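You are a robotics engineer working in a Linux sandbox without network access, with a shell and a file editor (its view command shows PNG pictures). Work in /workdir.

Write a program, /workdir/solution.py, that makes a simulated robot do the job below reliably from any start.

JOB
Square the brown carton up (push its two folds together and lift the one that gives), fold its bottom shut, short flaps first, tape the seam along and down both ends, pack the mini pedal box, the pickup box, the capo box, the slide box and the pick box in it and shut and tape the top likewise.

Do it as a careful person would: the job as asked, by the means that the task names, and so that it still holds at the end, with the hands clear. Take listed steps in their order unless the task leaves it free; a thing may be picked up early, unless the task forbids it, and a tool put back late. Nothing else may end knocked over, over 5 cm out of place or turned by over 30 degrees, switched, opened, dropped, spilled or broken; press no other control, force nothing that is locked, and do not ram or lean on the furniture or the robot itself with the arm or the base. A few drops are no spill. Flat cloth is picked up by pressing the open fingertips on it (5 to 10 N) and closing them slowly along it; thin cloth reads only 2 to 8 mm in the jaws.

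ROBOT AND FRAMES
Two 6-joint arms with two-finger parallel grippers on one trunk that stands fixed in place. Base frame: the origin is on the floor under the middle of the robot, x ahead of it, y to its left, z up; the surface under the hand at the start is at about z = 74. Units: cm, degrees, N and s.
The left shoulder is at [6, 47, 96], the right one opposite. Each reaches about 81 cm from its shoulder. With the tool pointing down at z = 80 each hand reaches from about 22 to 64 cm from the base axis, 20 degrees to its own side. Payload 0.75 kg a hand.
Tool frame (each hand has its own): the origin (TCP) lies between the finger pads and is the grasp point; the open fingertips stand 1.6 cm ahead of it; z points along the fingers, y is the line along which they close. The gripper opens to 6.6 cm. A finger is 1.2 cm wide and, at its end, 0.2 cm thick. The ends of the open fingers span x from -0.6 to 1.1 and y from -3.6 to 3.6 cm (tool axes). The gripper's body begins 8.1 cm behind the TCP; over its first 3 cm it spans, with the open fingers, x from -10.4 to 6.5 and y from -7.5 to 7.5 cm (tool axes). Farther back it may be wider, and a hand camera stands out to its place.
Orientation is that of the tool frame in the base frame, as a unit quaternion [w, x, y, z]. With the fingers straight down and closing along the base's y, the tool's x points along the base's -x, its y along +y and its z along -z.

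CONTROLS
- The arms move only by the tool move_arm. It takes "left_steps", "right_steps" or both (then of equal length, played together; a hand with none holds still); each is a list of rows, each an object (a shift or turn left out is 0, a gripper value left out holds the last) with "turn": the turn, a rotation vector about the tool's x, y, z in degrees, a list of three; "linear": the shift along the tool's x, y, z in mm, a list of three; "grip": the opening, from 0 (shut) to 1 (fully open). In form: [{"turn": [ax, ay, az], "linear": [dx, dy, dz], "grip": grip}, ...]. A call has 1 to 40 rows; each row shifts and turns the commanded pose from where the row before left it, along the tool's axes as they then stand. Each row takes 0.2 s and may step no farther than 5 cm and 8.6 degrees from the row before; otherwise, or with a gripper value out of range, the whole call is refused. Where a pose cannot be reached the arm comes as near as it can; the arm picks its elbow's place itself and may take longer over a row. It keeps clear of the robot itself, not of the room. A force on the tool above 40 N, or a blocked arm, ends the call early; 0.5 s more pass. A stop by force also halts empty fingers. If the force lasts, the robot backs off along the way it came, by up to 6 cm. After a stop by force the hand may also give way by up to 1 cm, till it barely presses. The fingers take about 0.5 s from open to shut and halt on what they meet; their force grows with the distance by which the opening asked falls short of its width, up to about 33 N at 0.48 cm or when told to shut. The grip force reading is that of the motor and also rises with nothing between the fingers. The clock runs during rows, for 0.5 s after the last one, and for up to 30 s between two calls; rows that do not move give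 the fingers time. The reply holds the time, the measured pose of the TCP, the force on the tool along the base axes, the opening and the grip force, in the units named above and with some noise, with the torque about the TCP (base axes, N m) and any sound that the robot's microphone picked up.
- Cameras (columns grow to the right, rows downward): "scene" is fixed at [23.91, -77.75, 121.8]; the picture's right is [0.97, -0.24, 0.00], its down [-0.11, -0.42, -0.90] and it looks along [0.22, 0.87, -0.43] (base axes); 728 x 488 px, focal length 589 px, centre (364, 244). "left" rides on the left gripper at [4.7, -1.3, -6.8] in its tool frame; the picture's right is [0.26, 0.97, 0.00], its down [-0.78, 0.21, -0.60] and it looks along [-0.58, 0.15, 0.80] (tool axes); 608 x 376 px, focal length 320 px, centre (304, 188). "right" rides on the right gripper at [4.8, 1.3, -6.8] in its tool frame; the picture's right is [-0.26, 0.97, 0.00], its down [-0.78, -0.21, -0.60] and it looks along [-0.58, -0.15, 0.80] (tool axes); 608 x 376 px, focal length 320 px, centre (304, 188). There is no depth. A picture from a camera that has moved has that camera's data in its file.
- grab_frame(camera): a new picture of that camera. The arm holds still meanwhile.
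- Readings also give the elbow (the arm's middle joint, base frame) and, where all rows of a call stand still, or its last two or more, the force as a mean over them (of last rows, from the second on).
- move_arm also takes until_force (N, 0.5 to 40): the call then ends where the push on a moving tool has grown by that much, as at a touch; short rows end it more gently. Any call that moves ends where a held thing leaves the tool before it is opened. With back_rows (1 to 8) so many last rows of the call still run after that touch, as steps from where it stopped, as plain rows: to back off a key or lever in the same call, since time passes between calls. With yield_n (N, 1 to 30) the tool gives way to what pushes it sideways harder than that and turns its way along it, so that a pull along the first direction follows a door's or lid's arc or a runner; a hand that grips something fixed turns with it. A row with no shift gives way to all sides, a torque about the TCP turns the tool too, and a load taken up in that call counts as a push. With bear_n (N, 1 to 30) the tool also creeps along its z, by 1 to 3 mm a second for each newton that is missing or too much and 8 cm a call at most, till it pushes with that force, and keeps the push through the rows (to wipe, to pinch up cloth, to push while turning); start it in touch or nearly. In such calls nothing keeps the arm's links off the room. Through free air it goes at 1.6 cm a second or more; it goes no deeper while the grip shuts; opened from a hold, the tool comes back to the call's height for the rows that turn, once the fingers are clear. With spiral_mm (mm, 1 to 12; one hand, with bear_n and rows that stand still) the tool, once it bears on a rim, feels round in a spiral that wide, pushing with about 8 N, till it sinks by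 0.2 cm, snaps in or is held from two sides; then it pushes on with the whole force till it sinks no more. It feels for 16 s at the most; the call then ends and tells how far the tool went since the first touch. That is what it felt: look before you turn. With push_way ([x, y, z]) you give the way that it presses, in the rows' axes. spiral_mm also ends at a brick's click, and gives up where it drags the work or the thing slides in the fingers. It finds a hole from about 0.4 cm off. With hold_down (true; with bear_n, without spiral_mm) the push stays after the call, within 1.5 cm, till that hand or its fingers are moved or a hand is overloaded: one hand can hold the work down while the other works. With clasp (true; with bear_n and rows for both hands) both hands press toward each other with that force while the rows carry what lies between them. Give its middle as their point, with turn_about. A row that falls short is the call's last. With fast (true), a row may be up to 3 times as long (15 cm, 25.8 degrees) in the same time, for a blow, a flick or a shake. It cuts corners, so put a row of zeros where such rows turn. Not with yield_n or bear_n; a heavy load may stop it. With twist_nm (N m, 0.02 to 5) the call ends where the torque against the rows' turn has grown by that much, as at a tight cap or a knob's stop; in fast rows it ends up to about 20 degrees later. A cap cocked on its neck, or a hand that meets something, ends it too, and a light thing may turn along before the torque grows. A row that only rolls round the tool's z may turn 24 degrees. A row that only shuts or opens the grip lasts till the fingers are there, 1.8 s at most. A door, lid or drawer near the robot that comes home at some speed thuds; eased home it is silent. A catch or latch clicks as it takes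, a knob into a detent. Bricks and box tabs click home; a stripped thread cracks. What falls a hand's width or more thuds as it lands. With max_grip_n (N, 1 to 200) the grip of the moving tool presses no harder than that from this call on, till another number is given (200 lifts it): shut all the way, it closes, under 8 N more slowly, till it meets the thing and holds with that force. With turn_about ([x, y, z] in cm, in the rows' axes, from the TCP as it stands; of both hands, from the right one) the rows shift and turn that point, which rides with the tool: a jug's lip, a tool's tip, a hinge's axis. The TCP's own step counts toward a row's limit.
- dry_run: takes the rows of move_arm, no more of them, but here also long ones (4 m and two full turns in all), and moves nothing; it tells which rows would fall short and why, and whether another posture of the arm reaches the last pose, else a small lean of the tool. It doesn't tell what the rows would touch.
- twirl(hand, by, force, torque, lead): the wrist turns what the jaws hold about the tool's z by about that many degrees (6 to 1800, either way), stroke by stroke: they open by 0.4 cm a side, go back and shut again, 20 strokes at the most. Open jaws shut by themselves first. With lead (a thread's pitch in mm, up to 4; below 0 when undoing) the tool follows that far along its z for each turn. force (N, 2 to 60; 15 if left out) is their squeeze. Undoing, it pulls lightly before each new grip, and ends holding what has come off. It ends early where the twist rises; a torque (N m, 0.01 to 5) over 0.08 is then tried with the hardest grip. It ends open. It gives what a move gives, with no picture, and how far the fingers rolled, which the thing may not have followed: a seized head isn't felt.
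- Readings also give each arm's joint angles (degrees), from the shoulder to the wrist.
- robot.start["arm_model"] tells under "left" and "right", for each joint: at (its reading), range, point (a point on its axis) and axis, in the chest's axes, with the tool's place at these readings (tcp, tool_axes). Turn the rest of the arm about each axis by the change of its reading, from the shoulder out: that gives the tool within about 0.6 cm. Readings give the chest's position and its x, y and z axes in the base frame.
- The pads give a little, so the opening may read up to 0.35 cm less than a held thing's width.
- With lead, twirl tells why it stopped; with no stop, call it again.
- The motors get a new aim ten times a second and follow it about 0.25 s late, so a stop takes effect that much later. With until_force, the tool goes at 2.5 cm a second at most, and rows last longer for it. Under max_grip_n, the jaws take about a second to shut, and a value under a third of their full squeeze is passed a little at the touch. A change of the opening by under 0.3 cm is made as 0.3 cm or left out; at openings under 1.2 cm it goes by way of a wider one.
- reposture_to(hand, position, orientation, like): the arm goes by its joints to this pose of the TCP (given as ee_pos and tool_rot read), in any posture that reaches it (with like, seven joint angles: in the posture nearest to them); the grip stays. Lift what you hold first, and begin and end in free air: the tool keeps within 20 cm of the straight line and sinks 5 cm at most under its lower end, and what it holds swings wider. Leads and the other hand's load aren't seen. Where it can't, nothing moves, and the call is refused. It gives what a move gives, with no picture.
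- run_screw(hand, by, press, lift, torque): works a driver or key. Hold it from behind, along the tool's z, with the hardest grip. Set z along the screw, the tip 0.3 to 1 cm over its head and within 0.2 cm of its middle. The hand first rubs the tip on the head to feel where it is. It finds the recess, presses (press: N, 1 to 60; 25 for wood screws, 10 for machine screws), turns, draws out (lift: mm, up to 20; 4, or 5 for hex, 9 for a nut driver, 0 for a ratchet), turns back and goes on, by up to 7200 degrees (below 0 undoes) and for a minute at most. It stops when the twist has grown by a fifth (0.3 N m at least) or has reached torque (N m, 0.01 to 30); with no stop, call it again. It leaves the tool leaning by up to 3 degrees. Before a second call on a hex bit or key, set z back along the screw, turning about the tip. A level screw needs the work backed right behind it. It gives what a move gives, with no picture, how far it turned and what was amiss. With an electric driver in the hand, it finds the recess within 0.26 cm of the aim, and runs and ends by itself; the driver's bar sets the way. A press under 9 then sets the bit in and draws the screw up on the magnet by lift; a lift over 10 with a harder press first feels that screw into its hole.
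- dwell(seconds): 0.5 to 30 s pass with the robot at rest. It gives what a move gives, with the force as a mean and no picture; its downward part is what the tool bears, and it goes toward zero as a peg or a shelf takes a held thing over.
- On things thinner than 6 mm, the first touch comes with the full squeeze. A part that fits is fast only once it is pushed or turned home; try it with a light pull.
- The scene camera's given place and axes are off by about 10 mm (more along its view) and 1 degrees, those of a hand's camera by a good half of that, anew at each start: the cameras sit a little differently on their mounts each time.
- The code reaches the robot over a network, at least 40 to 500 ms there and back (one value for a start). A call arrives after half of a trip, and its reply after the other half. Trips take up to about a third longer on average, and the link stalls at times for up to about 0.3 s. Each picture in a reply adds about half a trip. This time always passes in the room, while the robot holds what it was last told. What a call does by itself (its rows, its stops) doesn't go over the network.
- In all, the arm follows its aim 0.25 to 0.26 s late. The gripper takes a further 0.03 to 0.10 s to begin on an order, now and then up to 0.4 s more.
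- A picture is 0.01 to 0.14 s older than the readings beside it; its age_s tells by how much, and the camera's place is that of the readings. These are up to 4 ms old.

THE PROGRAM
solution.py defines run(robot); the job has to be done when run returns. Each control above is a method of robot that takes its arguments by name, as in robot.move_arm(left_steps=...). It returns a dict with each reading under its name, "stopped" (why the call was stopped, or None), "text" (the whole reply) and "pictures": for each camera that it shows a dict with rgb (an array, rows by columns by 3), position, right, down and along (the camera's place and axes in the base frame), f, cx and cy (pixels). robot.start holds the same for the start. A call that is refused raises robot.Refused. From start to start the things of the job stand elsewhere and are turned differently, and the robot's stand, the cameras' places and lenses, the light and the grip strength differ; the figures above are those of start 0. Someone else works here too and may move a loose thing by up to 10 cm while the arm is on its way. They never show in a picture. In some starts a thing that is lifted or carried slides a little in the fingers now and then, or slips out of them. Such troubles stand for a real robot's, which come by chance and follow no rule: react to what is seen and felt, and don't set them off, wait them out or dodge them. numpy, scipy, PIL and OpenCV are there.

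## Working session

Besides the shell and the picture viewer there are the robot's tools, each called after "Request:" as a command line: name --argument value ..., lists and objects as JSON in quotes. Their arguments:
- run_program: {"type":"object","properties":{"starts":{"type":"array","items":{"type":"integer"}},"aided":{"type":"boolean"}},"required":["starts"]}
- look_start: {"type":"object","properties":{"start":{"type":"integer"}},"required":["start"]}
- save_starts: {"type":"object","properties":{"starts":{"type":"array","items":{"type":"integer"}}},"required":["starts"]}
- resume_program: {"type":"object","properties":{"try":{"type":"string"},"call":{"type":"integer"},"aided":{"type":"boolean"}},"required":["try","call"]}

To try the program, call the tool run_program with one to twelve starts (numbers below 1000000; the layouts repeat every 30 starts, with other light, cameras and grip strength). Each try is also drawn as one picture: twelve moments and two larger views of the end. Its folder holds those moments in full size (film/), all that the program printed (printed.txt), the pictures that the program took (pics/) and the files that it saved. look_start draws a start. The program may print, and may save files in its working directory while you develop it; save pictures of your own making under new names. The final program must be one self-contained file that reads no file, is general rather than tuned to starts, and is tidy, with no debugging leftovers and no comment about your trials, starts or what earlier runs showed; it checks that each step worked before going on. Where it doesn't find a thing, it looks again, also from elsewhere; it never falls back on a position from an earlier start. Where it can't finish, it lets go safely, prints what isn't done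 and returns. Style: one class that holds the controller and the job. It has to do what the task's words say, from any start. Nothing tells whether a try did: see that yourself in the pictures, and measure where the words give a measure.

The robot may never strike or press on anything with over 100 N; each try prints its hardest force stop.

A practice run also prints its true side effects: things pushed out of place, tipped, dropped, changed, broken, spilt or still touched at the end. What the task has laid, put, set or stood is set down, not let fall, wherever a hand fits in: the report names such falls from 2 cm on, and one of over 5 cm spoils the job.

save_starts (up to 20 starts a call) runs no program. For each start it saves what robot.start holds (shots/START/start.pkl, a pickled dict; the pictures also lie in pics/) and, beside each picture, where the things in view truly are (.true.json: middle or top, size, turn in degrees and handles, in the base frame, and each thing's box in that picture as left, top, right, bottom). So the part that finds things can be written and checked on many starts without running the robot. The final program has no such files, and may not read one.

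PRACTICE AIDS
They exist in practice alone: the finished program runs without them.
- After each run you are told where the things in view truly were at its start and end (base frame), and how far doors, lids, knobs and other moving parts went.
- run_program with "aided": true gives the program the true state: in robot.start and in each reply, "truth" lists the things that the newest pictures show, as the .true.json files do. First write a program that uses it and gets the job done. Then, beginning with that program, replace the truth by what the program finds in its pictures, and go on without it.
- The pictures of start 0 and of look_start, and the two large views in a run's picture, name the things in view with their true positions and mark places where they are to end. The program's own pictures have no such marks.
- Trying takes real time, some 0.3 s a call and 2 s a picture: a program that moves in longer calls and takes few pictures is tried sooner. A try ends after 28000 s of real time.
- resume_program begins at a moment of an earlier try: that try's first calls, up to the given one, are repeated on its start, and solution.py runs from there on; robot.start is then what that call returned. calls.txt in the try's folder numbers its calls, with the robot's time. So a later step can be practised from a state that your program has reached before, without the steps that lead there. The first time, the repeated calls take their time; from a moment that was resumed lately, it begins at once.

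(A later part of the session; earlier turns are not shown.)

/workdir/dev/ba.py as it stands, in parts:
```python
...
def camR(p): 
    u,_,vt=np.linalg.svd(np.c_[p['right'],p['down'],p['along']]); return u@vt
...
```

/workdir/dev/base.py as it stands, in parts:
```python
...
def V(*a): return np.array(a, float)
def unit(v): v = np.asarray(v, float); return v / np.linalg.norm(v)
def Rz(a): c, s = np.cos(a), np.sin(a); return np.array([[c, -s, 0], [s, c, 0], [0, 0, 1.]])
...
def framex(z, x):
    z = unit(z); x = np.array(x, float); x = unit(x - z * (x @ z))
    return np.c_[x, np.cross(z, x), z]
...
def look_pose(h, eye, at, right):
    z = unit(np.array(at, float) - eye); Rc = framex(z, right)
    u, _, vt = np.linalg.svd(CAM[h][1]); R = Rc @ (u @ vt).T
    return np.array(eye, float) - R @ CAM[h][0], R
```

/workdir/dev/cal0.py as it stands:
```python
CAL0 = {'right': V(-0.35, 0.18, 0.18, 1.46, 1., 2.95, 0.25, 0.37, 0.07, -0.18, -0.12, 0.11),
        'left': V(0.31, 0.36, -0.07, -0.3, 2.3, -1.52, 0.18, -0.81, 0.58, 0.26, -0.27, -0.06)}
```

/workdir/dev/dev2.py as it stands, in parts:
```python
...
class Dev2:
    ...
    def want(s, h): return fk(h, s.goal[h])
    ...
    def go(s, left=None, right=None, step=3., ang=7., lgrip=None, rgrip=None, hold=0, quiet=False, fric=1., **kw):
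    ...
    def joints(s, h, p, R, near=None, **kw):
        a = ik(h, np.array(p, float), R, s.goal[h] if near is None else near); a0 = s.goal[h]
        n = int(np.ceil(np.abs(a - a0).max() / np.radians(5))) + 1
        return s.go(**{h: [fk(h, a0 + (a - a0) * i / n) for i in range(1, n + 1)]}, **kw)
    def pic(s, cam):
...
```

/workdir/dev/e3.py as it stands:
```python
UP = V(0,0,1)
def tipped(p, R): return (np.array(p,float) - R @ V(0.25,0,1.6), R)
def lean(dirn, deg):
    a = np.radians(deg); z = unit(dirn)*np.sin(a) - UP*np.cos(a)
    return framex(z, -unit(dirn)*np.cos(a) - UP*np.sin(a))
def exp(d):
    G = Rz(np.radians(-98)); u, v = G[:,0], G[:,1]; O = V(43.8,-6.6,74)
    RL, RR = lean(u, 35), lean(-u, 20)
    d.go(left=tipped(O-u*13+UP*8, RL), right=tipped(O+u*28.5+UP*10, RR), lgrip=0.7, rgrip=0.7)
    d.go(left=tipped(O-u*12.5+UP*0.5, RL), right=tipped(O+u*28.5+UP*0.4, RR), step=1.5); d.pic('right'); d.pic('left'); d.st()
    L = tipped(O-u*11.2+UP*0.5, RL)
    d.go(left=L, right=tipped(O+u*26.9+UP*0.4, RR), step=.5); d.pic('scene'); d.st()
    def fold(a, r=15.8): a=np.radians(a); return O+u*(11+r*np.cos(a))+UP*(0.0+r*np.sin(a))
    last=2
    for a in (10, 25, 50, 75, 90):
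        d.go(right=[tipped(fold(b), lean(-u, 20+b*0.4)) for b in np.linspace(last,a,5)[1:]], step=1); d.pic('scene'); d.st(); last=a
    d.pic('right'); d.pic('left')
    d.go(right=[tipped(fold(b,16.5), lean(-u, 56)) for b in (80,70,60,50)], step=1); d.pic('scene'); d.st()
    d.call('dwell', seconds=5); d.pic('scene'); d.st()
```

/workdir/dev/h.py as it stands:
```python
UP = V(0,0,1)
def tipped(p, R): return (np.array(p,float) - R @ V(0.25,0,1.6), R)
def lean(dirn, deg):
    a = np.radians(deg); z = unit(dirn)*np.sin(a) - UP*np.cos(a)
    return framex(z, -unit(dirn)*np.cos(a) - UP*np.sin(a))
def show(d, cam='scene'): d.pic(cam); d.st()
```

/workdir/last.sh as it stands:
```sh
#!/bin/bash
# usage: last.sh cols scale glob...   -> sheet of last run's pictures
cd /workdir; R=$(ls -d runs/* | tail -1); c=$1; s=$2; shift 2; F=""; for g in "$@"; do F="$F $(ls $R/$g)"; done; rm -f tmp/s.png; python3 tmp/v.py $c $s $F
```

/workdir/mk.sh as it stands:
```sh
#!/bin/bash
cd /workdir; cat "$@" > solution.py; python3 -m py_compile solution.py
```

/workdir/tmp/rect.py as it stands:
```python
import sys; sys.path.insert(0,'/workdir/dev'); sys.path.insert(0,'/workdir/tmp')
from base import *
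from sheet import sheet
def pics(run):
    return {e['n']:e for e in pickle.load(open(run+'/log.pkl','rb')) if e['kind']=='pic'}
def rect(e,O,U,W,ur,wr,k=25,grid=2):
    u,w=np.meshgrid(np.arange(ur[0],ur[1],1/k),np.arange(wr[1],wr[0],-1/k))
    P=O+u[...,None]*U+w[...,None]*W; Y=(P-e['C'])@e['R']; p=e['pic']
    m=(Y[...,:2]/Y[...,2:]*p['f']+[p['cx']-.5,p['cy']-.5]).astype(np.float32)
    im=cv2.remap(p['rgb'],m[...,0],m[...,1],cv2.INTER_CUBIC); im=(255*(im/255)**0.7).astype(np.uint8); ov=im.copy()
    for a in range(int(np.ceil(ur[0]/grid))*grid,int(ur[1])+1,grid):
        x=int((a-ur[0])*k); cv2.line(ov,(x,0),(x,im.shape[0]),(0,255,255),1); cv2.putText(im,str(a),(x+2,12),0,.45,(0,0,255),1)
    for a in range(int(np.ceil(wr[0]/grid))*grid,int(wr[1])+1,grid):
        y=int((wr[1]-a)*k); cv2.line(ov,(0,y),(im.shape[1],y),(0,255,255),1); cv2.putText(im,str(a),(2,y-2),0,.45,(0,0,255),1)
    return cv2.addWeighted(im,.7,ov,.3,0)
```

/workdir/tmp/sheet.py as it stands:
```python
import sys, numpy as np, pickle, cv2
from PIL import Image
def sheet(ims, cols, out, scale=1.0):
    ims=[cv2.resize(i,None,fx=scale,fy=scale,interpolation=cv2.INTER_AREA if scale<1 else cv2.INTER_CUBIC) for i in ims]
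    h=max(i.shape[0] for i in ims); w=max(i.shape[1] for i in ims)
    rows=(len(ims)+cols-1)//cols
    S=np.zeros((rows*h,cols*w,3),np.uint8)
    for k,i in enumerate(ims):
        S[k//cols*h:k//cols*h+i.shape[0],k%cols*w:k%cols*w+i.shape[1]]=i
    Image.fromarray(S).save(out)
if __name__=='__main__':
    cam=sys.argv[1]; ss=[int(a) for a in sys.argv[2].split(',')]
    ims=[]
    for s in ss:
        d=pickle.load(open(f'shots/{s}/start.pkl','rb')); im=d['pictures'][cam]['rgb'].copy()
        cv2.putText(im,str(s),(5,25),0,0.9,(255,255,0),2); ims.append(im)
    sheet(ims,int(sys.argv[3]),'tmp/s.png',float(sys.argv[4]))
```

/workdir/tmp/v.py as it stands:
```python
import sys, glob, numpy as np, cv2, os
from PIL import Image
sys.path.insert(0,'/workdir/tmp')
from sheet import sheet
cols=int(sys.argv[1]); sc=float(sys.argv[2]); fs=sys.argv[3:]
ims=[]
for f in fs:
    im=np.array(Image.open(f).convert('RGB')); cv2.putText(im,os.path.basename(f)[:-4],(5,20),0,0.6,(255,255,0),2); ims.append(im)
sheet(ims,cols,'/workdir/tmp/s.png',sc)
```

View /workdir/tmp/s.png

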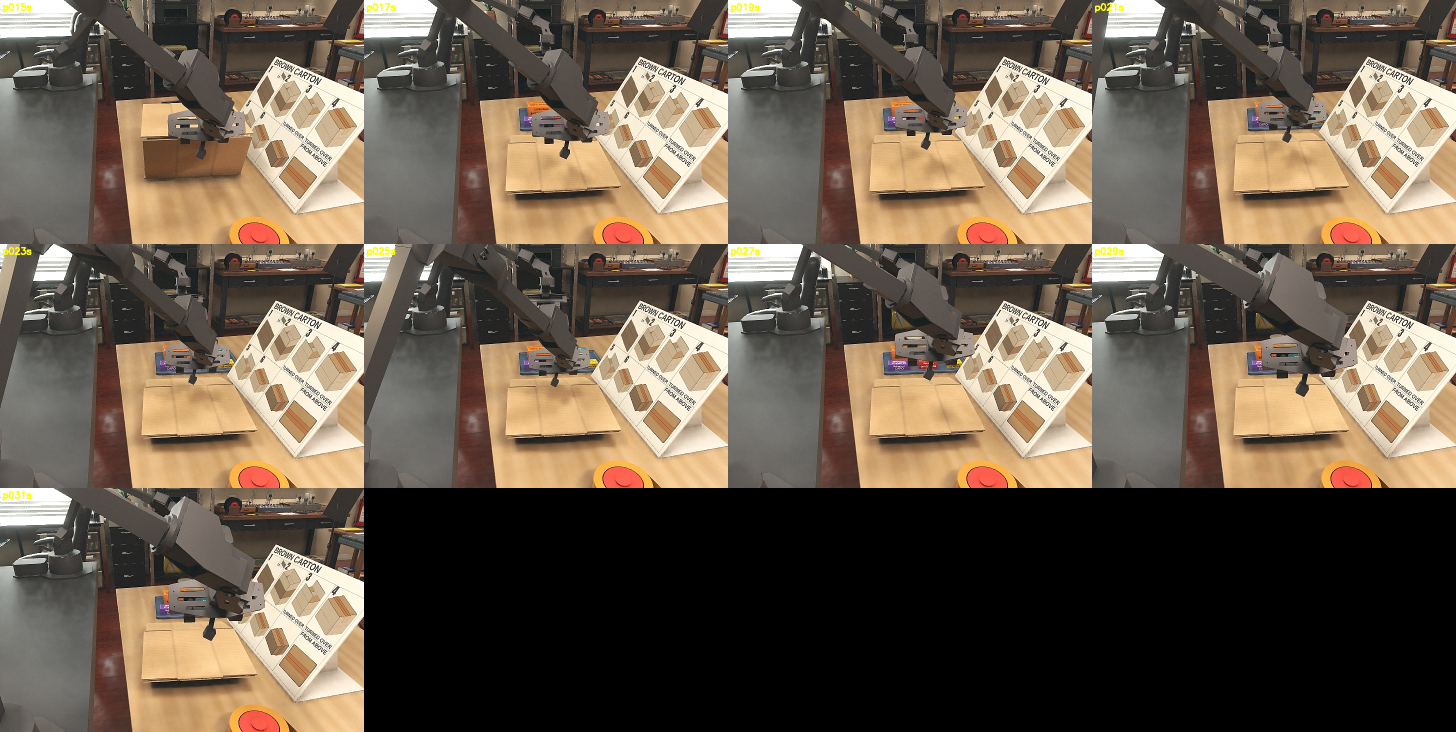

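```bash
cd /workdir; cat > tmp/a5.py <<'E'
from rect import *
from ba import camR
ims=[]
for s in (21,13,0,23):
    p=pickle.load(open(f'shots/{s}/start.pkl','rb'))['pictures']['scene']
    e={'C':p['position'],'R':camR(p),'pic':p}
    ims.append(rect(e,V(0,0,83.3),V(0,-1,0),V(1,0,0),(-75,75),(-20,40),6,10))
sheet(ims,2,'tmp/s.png')
E
rm -f tmp/s.png; python3 tmp/a5.py
```

```text
(no output)
```

View /workdir/tmp/s.png

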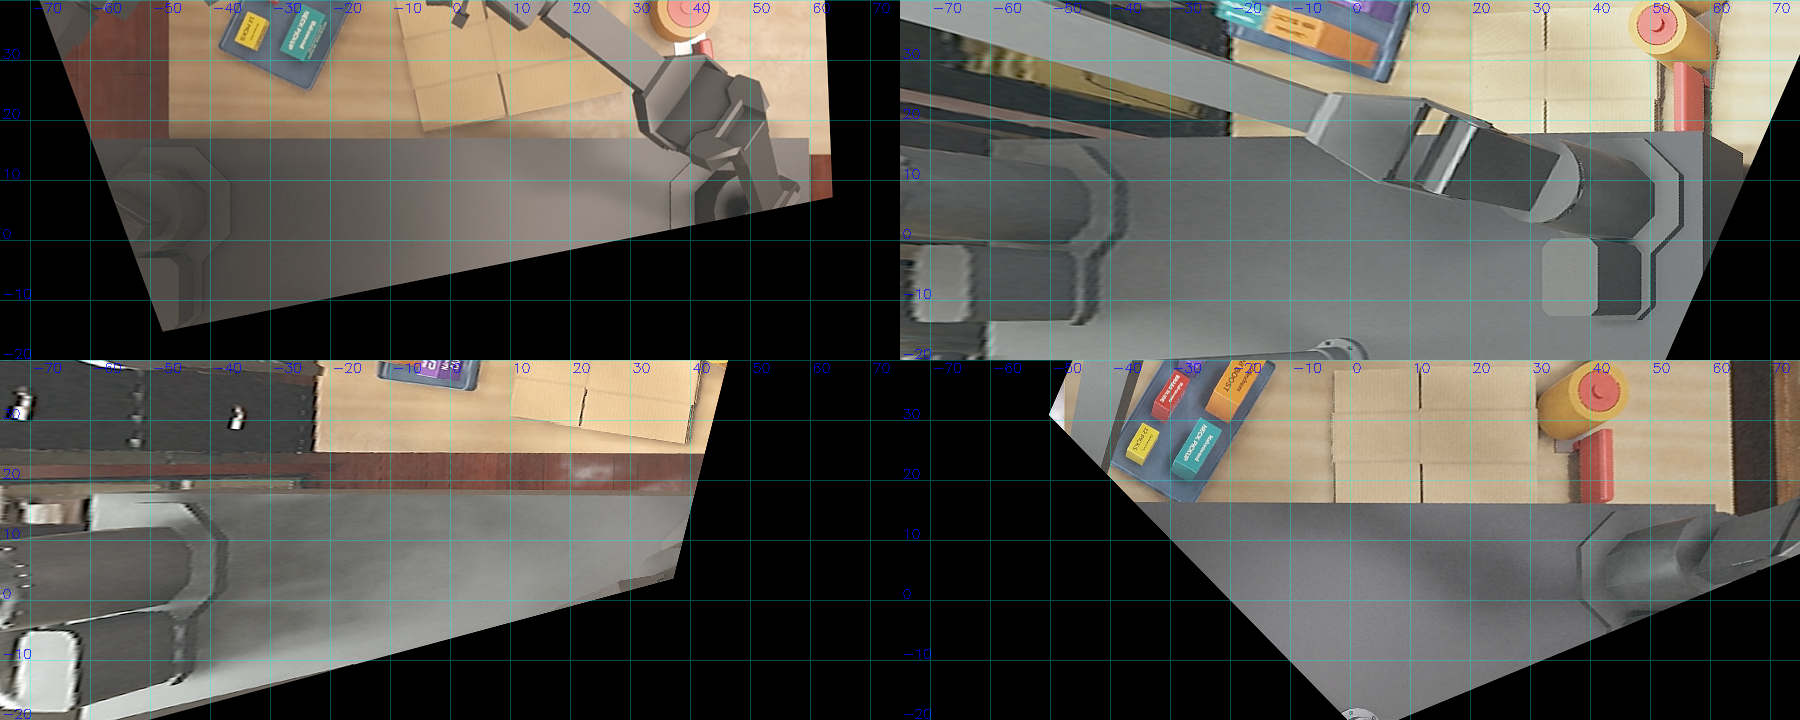

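```bash
cd /workdir; cat > tmp/a6.py <<'E'
from rect import *
from ba import camR
ims=[]
for s in range(30):
    p=pickle.load(open(f'shots/{s}/start.pkl','rb'))['pictures']['scene']
    e={'C':p['position'],'R':camR(p),'pic':p}
    im=rect(e,V(0,0,74.5),V(0,-1,0),V(1,0,0),(-50,60),(10,80),3.5,10); cv2.putText(im,str(s),(340,235),0,.8,(0,255,0),2); ims.append(im)
sheet(ims,5,'tmp/s.png')
E
rm -f tmp/s.png; python3 tmp/a6.py
```

```text
(no output)
```

View /workdir/tmp/s.png

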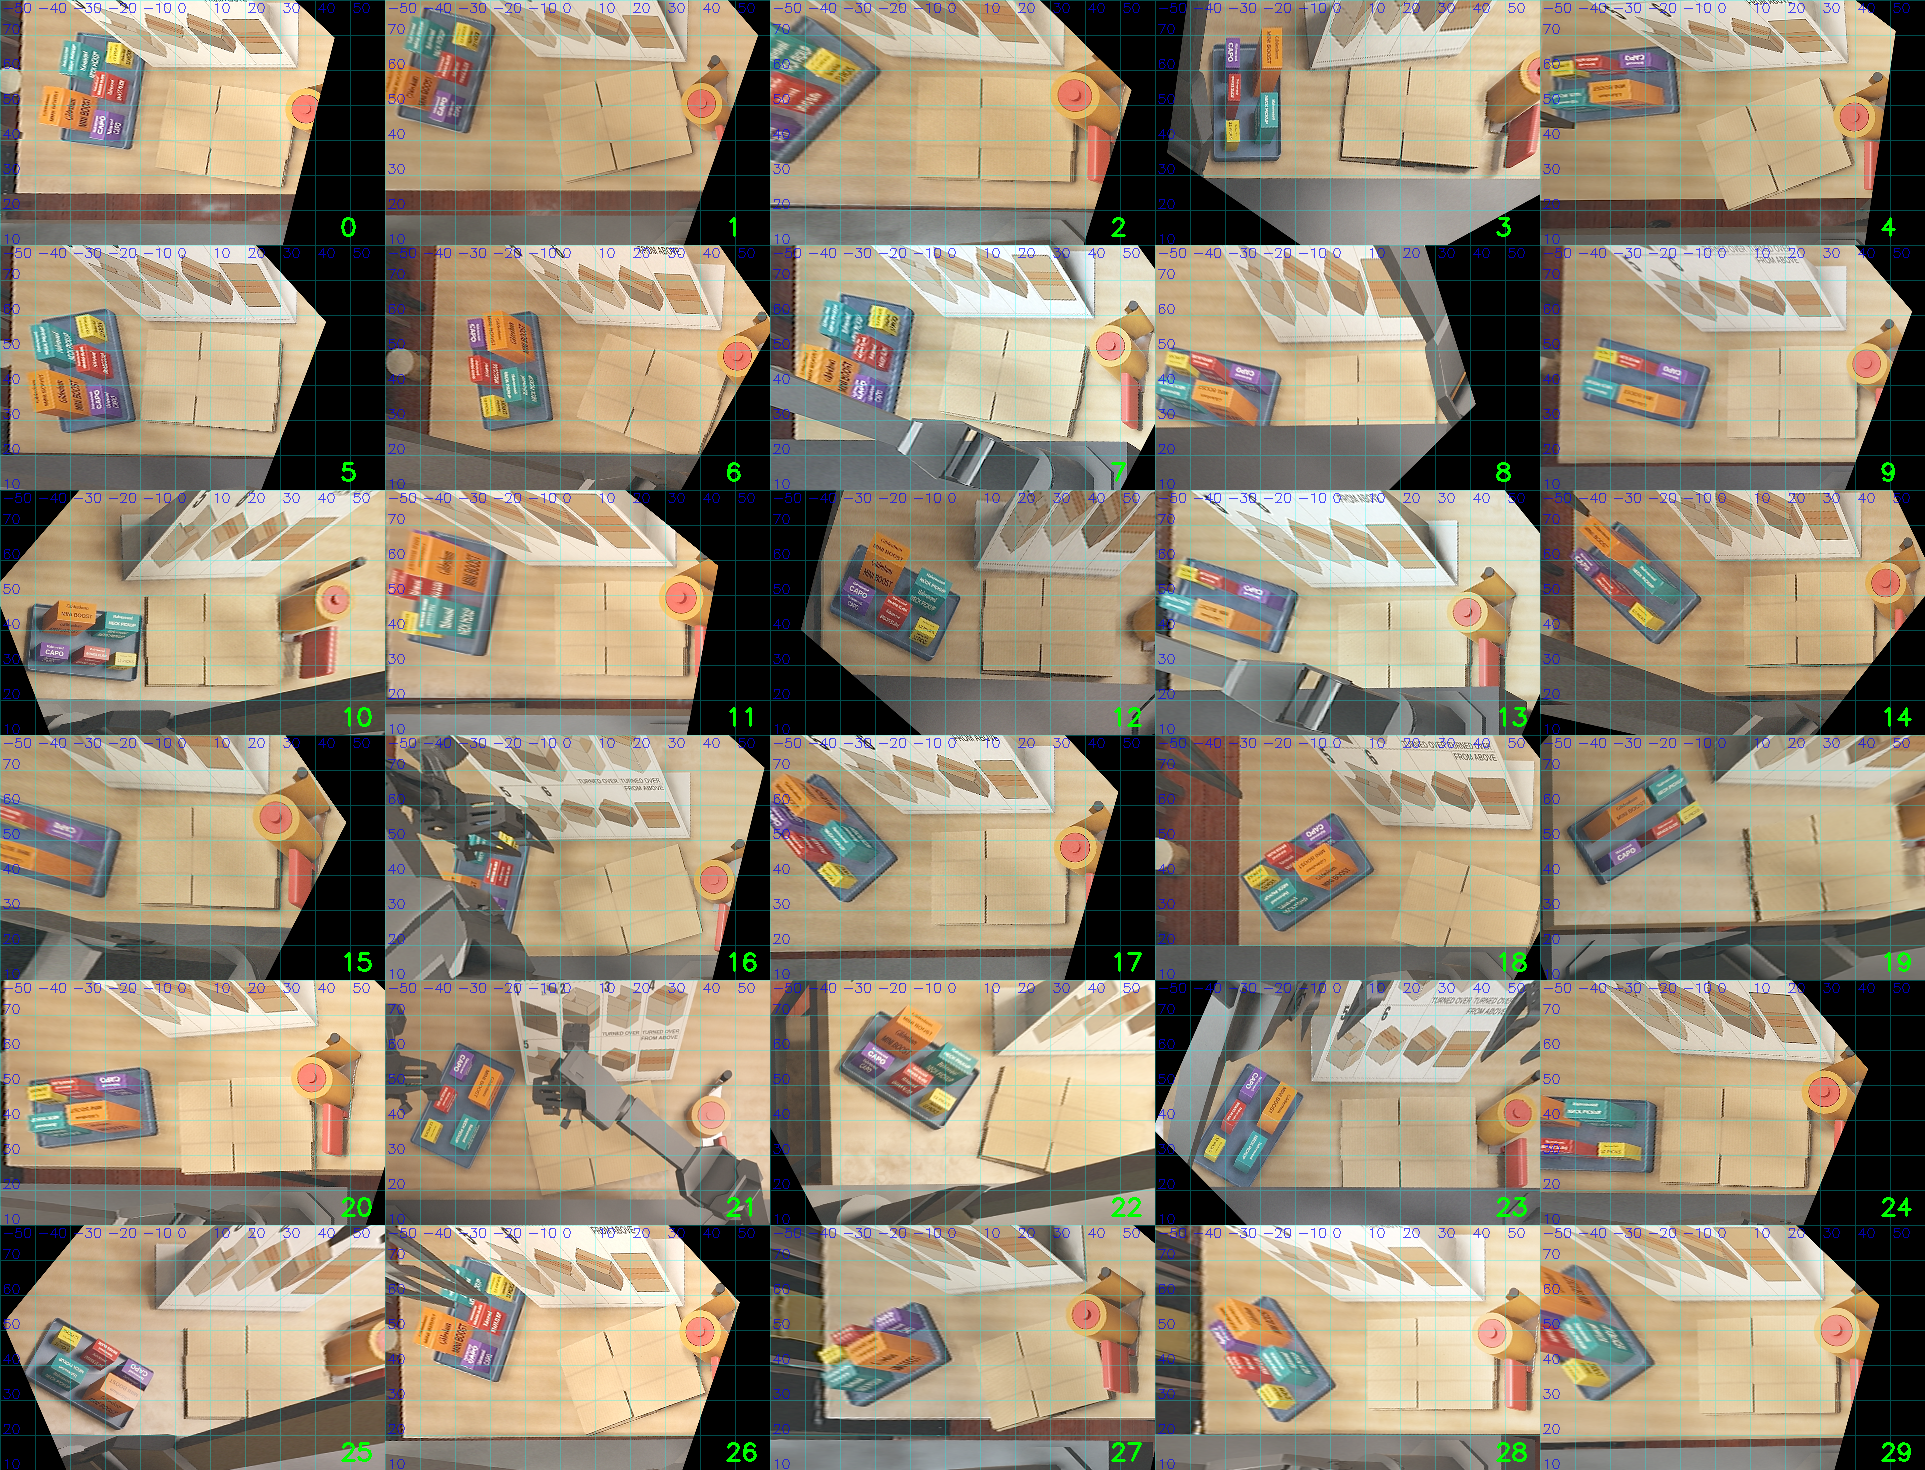

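```bash
cd /workdir; cat > dev/e5.py <<'E'
def exp(d):
    G = Rz(np.radians(-99)); u, v = G[:,0], G[:,1]; O = V(45.0,-2.2,74)
    RL = lean(v, 49)
    def fold(a, r=15.8): a=np.radians(a); return O+u*(11+r*np.cos(a))+UP*(0.0+r*np.sin(a))
    d.joints('left', *tipped(O+u*2-v*16+UP*12, RL), lgrip=0.7)
    d.go(left=tipped(O+u*2-v*15+UP*2.5, RL), right=tipped(fold(20,19), lean(-u,40)))
    d.go(left=tipped(O+u*2-v*12+UP*2, RL), right=tipped(fold(12,17.5), lean(-u,40)),step=1)
    d.go(left=tipped(O+u*2-v*12-UP*.8, RL), right=tipped(fold(12,15.3), lean(-u,40)),step=1); show(d); d.pic('left')
    def to(a0,a1): d.go(right=[tipped(fold(b,15), lean(-u, np.clip(30+b*.3,40,55))) for b in np.linspace(a0,a1,int(abs(a1-a0)/4)+2)[1:]], step=1.5); show(d)
    to(12,90); to(90,30); to(30,120); to(120,40); to(40,140); to(140,50)
E
./mk.sh dev/base.py dev/cal0.py dev/dev2.py dev/h.py dev/e5.py
```

```text
(no output)
```

Request:
resume_program --try "008_start0" --call 28 --aided true

```text
start 0: the program ran to its end; ended at 81 s after 18 calls; force stops 0; side effects: order carton front bottom is still touched; picture: runs/009_start0/film.png
truly, at the start (base frame, cm): brown carton middle [43.8, -6.6, 74.2], turned -98.0 degrees; mini pedal box middle [48.1, 26.8, 76.6], turned -7.0 degrees; brown carton inside top [39.4, -6.0, 82.3], turned -98.0 degrees; pickup box middle [62.0, 25.0, 76.0], turned -7.0 degrees; capo box middle [44.0, 18.0, 75.6], turned -9.0 degrees; slide box middle [54.7, 16.7, 76.0], turned -9.0 degrees; pick box middle [64.4, 15.5, 75.4], turned -6.0 degrees; brown carton front bottom flap middle [34.8, -5.3, 74.2], turned to 0.0 degrees (shut 90.0, open 0.0); brown carton left bottom flap middle [35.6, -2.4, 74.8], turned to 0.0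 degrees (shut 90.0, open 0.0); brown carton back bottom flap middle [32.5, -21.2, 75.1], turned to 0.0 degrees (shut 90.0, open 0.0); brown carton left wall middle [44.2, -3.7, 74.8], turned to 2.0 degrees (shut 90.0, open 0.0); brown carton back wall middle [41.5, -22.5, 75.1], turned to 178.0 degrees (shut 90.0, open 0.0); brown carton right bottom flap middle [32.4, -24.2, 74.5], turned to -0.0 degrees (shut 90.0, open 0.0); brown carton right wall middle [41.1, -25.5, 74.5], turned to 2.0 degrees (shut 90.0, open 0.0); brown carton left top flap middle [52.9, -4.9, 74.8], turned to 0.0 degrees (shut 90.0, open 0.0); brown carton front top flap middle [52.9, -8.0, 74.2], turned to 0.0 degrees (shut 90.0, open 0.0)
truly, at the end (base frame, cm): brown carton middle [46.5, -1.1, 74.2], turned -98.0 degrees; brown carton front bottom flap middle [37.4, 0.2, 74.2], turned to -0.1 degrees (shut 90.0, open 0.0); brown carton right wall middle [44.7, -13.7, 82.2], turned to 78.8 degrees (shut 90.0, open 0.0); brown carton right bottom flap middle [36.0, -12.5, 82.2], turned to -0.0 degrees (shut 90.0, open 0.0); brown carton back bottom flap middle [37.0, -2.9, 90.2], turned to 0.0 degrees (shut 90.0, open 0.0); brown carton right top flap middle [53.4, -14.9, 82.2], turned to -0.0 degrees (shut 90.0, open 0.0); brown carton left bottom flap middle [39.1, 9.6, 82.3], turned to 0.1 degrees (shut 90.0, open 0.0); brown carton back wall middle [46.0, -4.2, 90.2], turned to 101.2 degrees (shut 90.0, open 0.0); brown carton left wall middle [47.8, 8.4, 82.3], turned to 78.8 degrees (shut 90.0, open 0.0); brown carton front top flap middle [55.5, -2.4, 74.2], turned to 0.1 degrees (shut 90.0, open 0.0); brown carton back top flap middle [55.1, -5.4, 90.2], turned to 0.0 degrees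 (shut 90.0, open 0.0); red tape gun middle [44.1, -42.9, 76.9], turned -16.0 degrees; brown carton left top flap middle [56.5, 7.2, 82.3], turned to 0.0 degrees (shut 90.0, open 0.0); carton leaflet middle [71.6, -13.4, 87.3], turned -90.0 degrees
truly, parts that move: brown carton front bottom flap turns from 90 (shut) to 0 (open) degrees: 0 at the start, -0.1 to 0 on the way, -0.1 at the end; brown carton left bottom flap turns from 90 (shut) to 0 (open) degrees: 0 at the start, 0 to 0.1 on the way, 0.1 at the end; brown carton back bottom flap turns from 90 (shut) to 0 (open) degrees: 0 at the start, 0 to 0 on the way, 0 at the end; brown carton left wall turns from 90 (shut) to 0 (open) degrees: 2 at the start, 2 to 135 on the way, 78.8 at the end; brown carton back wall turns from 90 (shut) to 0 (open) degrees: 178 at the start, 45 to 178 on the way, 101.2 at the end; brown carton right bottom flap turns from 90 (shut) to 0 (open) degrees: -0 at the start, -0 to -0 on the way, -0 at the end; brown carton right wall turns from 90 (shut) to 0 (open) degrees: 2 at the start, 2 to 135 on the way, 78.8 at the end; brown carton left top flap turns from 90 (shut) to 0 (open) degrees: 0 at the start, 0 to 0 on the way, 0 at the end
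resumed from /workdir/runs/008_start0/states.pkl 28
#29 l [27.9 -1.5 87.2] err [ 0.1  0.2 -0.2] rot [ 0.1 -0.5  0.1] F [1 1 3] w 4.61 q [ -82   34   90 -119  -58   72]
#30 l [28.8 -1.7 77.7] err [ 0.3 -0.1  0. ] rot [ 0.  -0.3  0. ] F [-2  9  5] w 4.61 q [ -80   46   88 -112  -53   61]
#30 r [ 40.4 -31.5  81.9] err [-0.   0.2  0.3] rot [0.9 0.1 0.1] F [ 1 -1  4] w 4.61 q [   5   20  126   64   44 -132]
#31 l [31.8 -2.1 77.2] err [ 0.2 -0.1 -0. ] rot [ 0.2 -0.1 -0.2] F [-4 11  6] w 4.61 q [ -77   49   85 -111  -51   64]
#31 r [ 40.5 -30.8  79. ] err [0.2 0.2 0.3] rot [ 0.7 -0.2  0.1] F [-8 -3  4] w 4.61 q [   7   25  125   69   41 -138]
#32 l [31.8 -2.1 74.4] err [ 0.6 -0.7  1.5] rot [-0.9 -1.6 -0.8] F [-3 10 14] w 4.61 q [ -77   52   83 -108  -50   61]
#32 r [ 40.8 -28.7  78.6] err [ 0.4 -0.1  0.4] rot [ 0.7 -0.2 -0.8] F [-8 -8  7] w 4.61 q [  10   26  124   72   39 -137]
   carton [46.0, -2.4, 74.2] yaw -101.0 tilt 0 walls [19.0, 161.0, 19.0] bot [0.1, -0.0, -0.0, 0.0] top [0.0, -0.0, 0.0, 0.0]
#35 r [ 43.1 -14.2  90.1] err [ 0.2 -0.1  0.3] rot [ 0.3 -0.2 -0.5] F [-10  -7   3] w 4.61 q [  26   20  112   80   42 -121]
   carton [45.9, -2.2, 74.2] yaw -101.0 tilt 0 walls [91.1, 88.9, 91.1] bot [0.1, -0.0, -0.0, 0.0] top [0.0, -0.0, 0.0, 0.0]
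#37 r [ 41.1 -26.7  82.9] err [0.1 0.1 0.3] rot [ 0.6 -0.3 -0.1] F [ 1 -2  7] w 4.58 q [  13   20  123   65   40 -125]
   carton [46.0, -2.1, 74.2] yaw -100.0 tilt 0 walls [35.1, 144.9, 35.1] bot [0.1, -0.0, -0.1, 0.0] top [0.0, -0.0, 0.0, 0.0]
#39 r [44.3 -6.8 88.1] err [ 0.2 -0.1  0.4] rot [ 0.2 -0.1 -0.3] F [-8 -8  3] w 4.61 q [  34   30  100   81   36 -115]
   carton [46.0, -2.1, 74.2] yaw -100.0 tilt 0 walls [120.0, 60.0, 120.0] bot [0.1, -0.0, -0.0, 0.0] top [0.0, -0.0, 0.0, 0.0]
#41 r [ 41.3 -25.3  85. ] err [0.2 0.2 0.3] rot [ 0.7 -0.3  0.3] F [1 0 4] w 4.61 q [  15   18  121   65   42 -122]
   carton [46.0, -2.1, 74.2] yaw -100.0 tilt 0 walls [56.1, 123.9, 56.1] bot [0.1, -0.0, -0.1, 0.0] top [0.0, -0.0, 0.0, 0.0]
#43 r [44.9 -2.9 84.8] err [ 0.7 -0.   1.5] rot [ 1.3 -0.9 -0.8] F [-10 -13  12] w 4.62 q [  38   37   92   85   33 -116]
   carton [46.5, -1.1, 74.2] yaw -98.0 tilt 0 walls [135.0, 45.0, 135.0] bot [0.1, -0.0, -0.0, 0.0] top [0.0, -0.0, 0.1, 0.0]
#45 r [ 41.6 -23.5  86.8] err [0.1 0.1 0.1] rot [ 0.4 -0.1  0. ] F [5 1 0] w 4.61 q [  16   17  120   67   43 -121]
   carton [46.5, -1.1, 74.2] yaw -98.0 tilt 0 walls [78.8, 101.2, 78.8] bot [0.1, -0.0, -0.1, 0.0] top [0.0, -0.0, 0.1, 0.0]
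```

```bash
cd /workdir; ./last.sh 4 0.55 'p0*.png'
```

```text
(no output)
```

View /workdir/tmp/s.png

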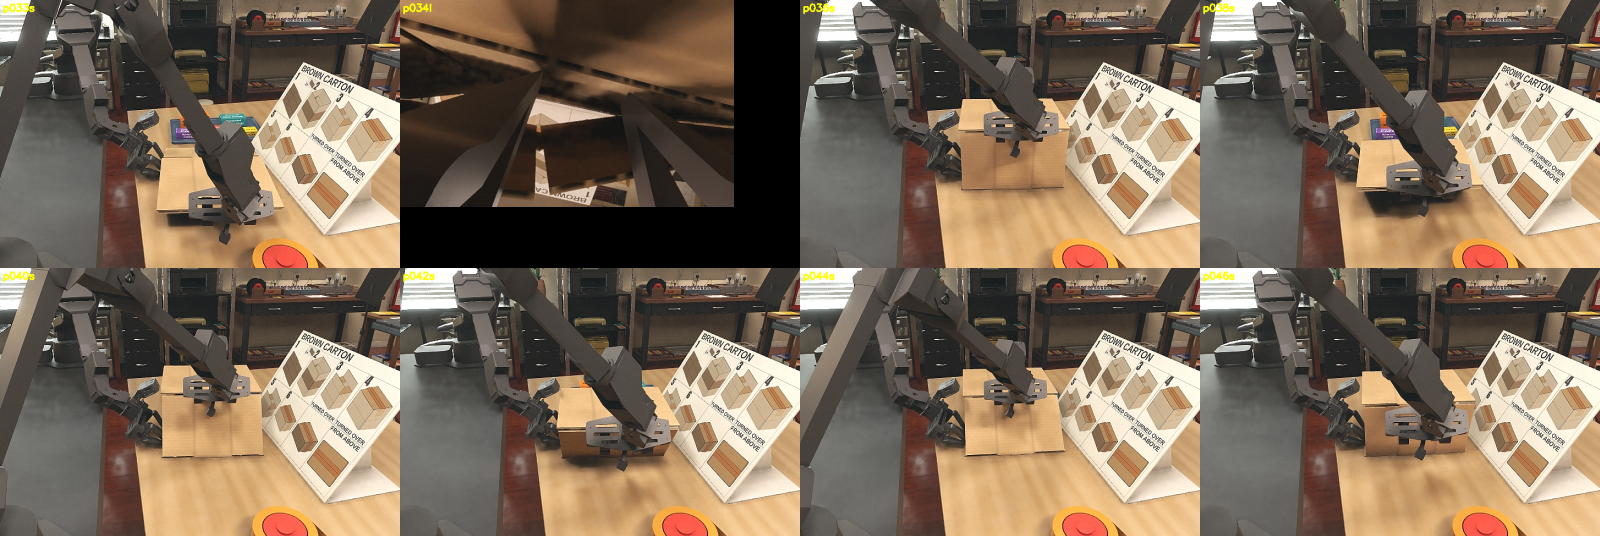

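```bash
cd /workdir
cat >> dev/h.py <<'E'
def gun_of(d):
    t = d.truth['red tape gun']; return t['centre'], t['yaw'], t['tilt'], t.get('handles')
ROLLER = V(14,-5.05,0)
def grip_in_gun(x=-5.5, phi=25, z=-0.2):
    a = np.radians(phi)
    return V(x,-1.6,z), framex(V(np.sin(a),0,-np.cos(a)), V(-np.cos(a),0,-np.sin(a)))
def gun_frame(t, elev):
    """t: travel direction; elev: handle's angle above the travel direction"""
    a = np.radians(elev); gx = -(unit(t)*np.cos(a) + UP*np.sin(a)); gz = np.cross(UP, unit(t))
    return np.c_[gx, np.cross(gz, gx), gz]
def hand_for(roller, G, grip): return (roller + G @ (grip[0] - ROLLER), G @ grip[1])
E
cat > dev/e6.py <<'E'
def exp(d):
    G = Rz(np.radians(-13)); O = V(43.3,-41.7,76.9); g = grip_in_gun()
    p, R = O + G@g[0], G@g[1]
    d.go(right=(p - R[:,2]*10, R), left=(V(30,28,102), d.want('left')[1]), rgrip=0.7)
    d.go(right=(p, R), step=1.5); d.pic('right')
    d.go(rgrip=0, hold=4); d.pic('right'); print(gun_of(d), d.r['right_finger_force'])
    d.go(right=(p+UP*12, R), step=1.5); d.pic('right'); d.pic('scene'); print(gun_of(d))
    t = V(-.5,.87,0)
    d.go(right=(p+UP*25+V(0,8,0), R))
    d.joints('right', *hand_for(V(44,-26,88), gun_frame(t, 80), g)); d.pic('right'); d.pic('scene'); print(gun_of(d))
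    d.joints('left', *look_pose('left', V(48,8,92), V(44,-24,84), V(1,0,0))); d.pic('left')
E
./mk.sh dev/base.py dev/cal0.py dev/dev2.py dev/h.py dev/e6.py
```

```text
(no output)
```

Request:
run_program --starts '[0]' --aided true

```text
start 0: the program ran to its end; ended at 27 s after 14 calls; force stops 0; side effects: order gun is still touched; picture: runs/010_start0/film.png
truly, at the start (base frame, cm): brown carton middle [43.8, -6.6, 74.2], turned -98.0 degrees; mini pedal box middle [48.1, 26.8, 76.6], turned -7.0 degrees; brown carton inside top [39.4, -6.0, 82.3], turned -98.0 degrees; pickup box middle [62.0, 25.0, 76.0], turned -7.0 degrees; capo box middle [44.0, 18.0, 75.6], turned -9.0 degrees; slide box middle [54.7, 16.7, 76.0], turned -9.0 degrees; pick box middle [64.4, 15.5, 75.4], turned -6.0 degrees; brown carton front bottom flap middle [34.8, -5.3, 74.2], turned to 0.0 degrees (shut 90.0, open 0.0); brown carton left bottom flap middle [35.6, -2.4, 74.8], turned to 0.0 degrees (shut 90.0, open 0.0); brown carton back bottom flap middle [32.5, -21.2, 75.1], turned to 0.0 degrees (shut 90.0, open 0.0); brown carton left wall middle [44.2, -3.7, 74.8], turned to 2.0 degrees (shut 90.0, open 0.0); brown carton back wall middle [41.5, -22.5, 75.1], turned to 178.0 degrees (shut 90.0, open 0.0); brown carton right bottom flap middle [32.4, -24.2, 74.5], turned to -0.0 degrees (shut 90.0, open 0.0); brown carton right wall middle [41.1, -25.5, 74.5], turned to 2.0 degrees (shut 90.0, open 0.0); brown carton left top flap middle [52.9, -4.9, 74.8], turned to 0.0 degrees (shut 90.0, open 0.0); brown carton front top flap middle [52.9, -8.0, 74.2], turned to 0.0 degrees (shut 90.0, open 0.0)
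truly, at the end (base frame, cm): mini pedal box middle [48.1, 26.8, 76.6], turned -7.0 degrees; brown carton inside top [39.4, -6.0, 82.3], turned -98.0 degrees; pickup box middle [62.0, 25.0, 76.0], turned -7.0 degrees; capo box middle [44.0, 18.0, 75.6], turned -9.0 degrees; slide box middle [54.7, 16.7, 76.0], turned -9.0 degrees; red tape gun middle [46.9, -27.9, 102.7], turned 0.0 degrees; brown carton left wall middle [44.2, -3.7, 74.8], turned to 2.0 degrees (shut 90.0, open 0.0); brown carton left top flap middle [52.9, -4.9, 74.8], turned to 0.0 degrees (shut 90.0, open 0.0); brown carton front top flap middle [52.9, -8.0, 74.2], turned to 0.0 degrees (shut 90.0, open 0.0); brown carton left bottom flap middle [35.6, -2.4, 74.8], turned to 0.0 degrees (shut 90.0, open 0.0); brown carton front bottom flap middle [34.8, -5.3, 74.2], turned to 0.0 degrees (shut 90.0, open 0.0); blue order tray middle [54.7, 21.3, 74.6], turned -97.0 degrees; brown carton back wall middle [41.5, -22.5, 75.1], turned to 178.0 degrees (shut 90.0, open 0.0); carton leaflet middle [71.6, -13.4, 87.3], turned -90.0 degrees; brown carton back top flap middle [50.6, -23.8, 75.1], turned to 0.0 degrees (shut 90.0, open 0.0); brown carton back bottom flap middle [32.5, -21.2, 75.1], turned to 0.0 degrees (shut 90.0, open 0.0)
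truly, parts that move: brown carton front bottom flap turns from 90 (shut) to 0 (open) degrees: 0 at the start, 0 to 0 on the way, 0 at the end; brown carton left bottom flap turns from 90 (shut) to 0 (open) degrees: 0 at the start, 0 to 0 on the way, 0 at the end; brown carton back bottom flap turns from 90 (shut) to 0 (open) degrees: 0 at the start, 0 to 0 on the way, 0 at the end; brown carton left wall turns from 90 (shut) to 0 (open) degrees: 2 at the start, 2 to 2 on the way, 2 at the end; brown carton back wall turns from 90 (shut) to 0 (open) degrees: 178 at the start, 178 to 178 on the way, 178 at the end; brown carton right bottom flap turns from 90 (shut) to 0 (open) degrees: -0 at the start, -0 to -0 on the way, -0 at the end; brown carton right wall turns from 90 (shut) to 0 (open) degrees: 2 at the start, 2 to 2 on the way, 2 at the end; brown carton left top flap turns from 90 (shut) to 0 (open) degrees: 0 at the start, 0 to 0 on the way, 0 at the end
#1 l [ 30.  28. 102.] err [0.1 0.  0.2] rot [-0.3 -0.2  0. ] F [ 8 -7  5] w 6.59 q [-38  -8 106   0  82 -38]
#1 r [ 33.5 -41.1  85.8] err [0.  0.3 0.2] rot [ 1.1 -0.1  0. ] F [ 9  4 -4] w 4.61 q [ 22 -10 148 -35  23  61]
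#2 r [ 37.6 -42.   76.7] err [0.2 0.4 0.2] rot [ 1.3 -0.2 -0.2] F [-7 -1  4] w 4.61 q [  17   16  143 -102   10  126]
#4 r [ 37.6 -42.   76.7] err [0.4 0.5 0.2] rot [ 1.2 -0.4 -0.1] F [-5 -1  4] w 2.18 q [  17   16  143 -104   10  127]
([43.5, -41.3, 76.9], -15.0, 0, [[34.0, -40.5, 76.9]]) 33.6
#6 r [ 37.6 -42.   88.7] err [-0.2  0.1 -0.4] rot [0.7 0.8 0. ] F [  2   1 -13] w 2.17 q [ 16  -8 139 -25  28  45]
([43.0, -41.5, 87.1], -13.0, 17, [[33.9, -41.1, 89.7]])
#9 r [ 37.6 -34.  101.7] err [-0.3 -0.1 -0.4] rot [ 0.3  0.8 -0.5] F [-4 -3 -9] w 2.17 q [ 32 -14 117 -21  60  50]
#10 r [ 44.2 -25.9 107.8] err [-0.  -0.3 -0.6] rot [-0.2  1.  -0.5] F [ 9  6 -4] w 2.16 q [ 32 -16 127 129  -8  38]
([46.9, -27.8, 102.7], 0.0, 105, [[43.3, -26.3, 111.4]])
#13 l [47.1 -0.  89.8] err [ 0.1 -0.  -0.1] rot [ 0.2 -0.4 -0.1] F [-12  11   0] w 6.59 q [-39  46  56 -38  58  88]
```

```bash
cd /workdir; ./last.sh 4 0.65 'p0*.png'
```

```text
(no output)
```

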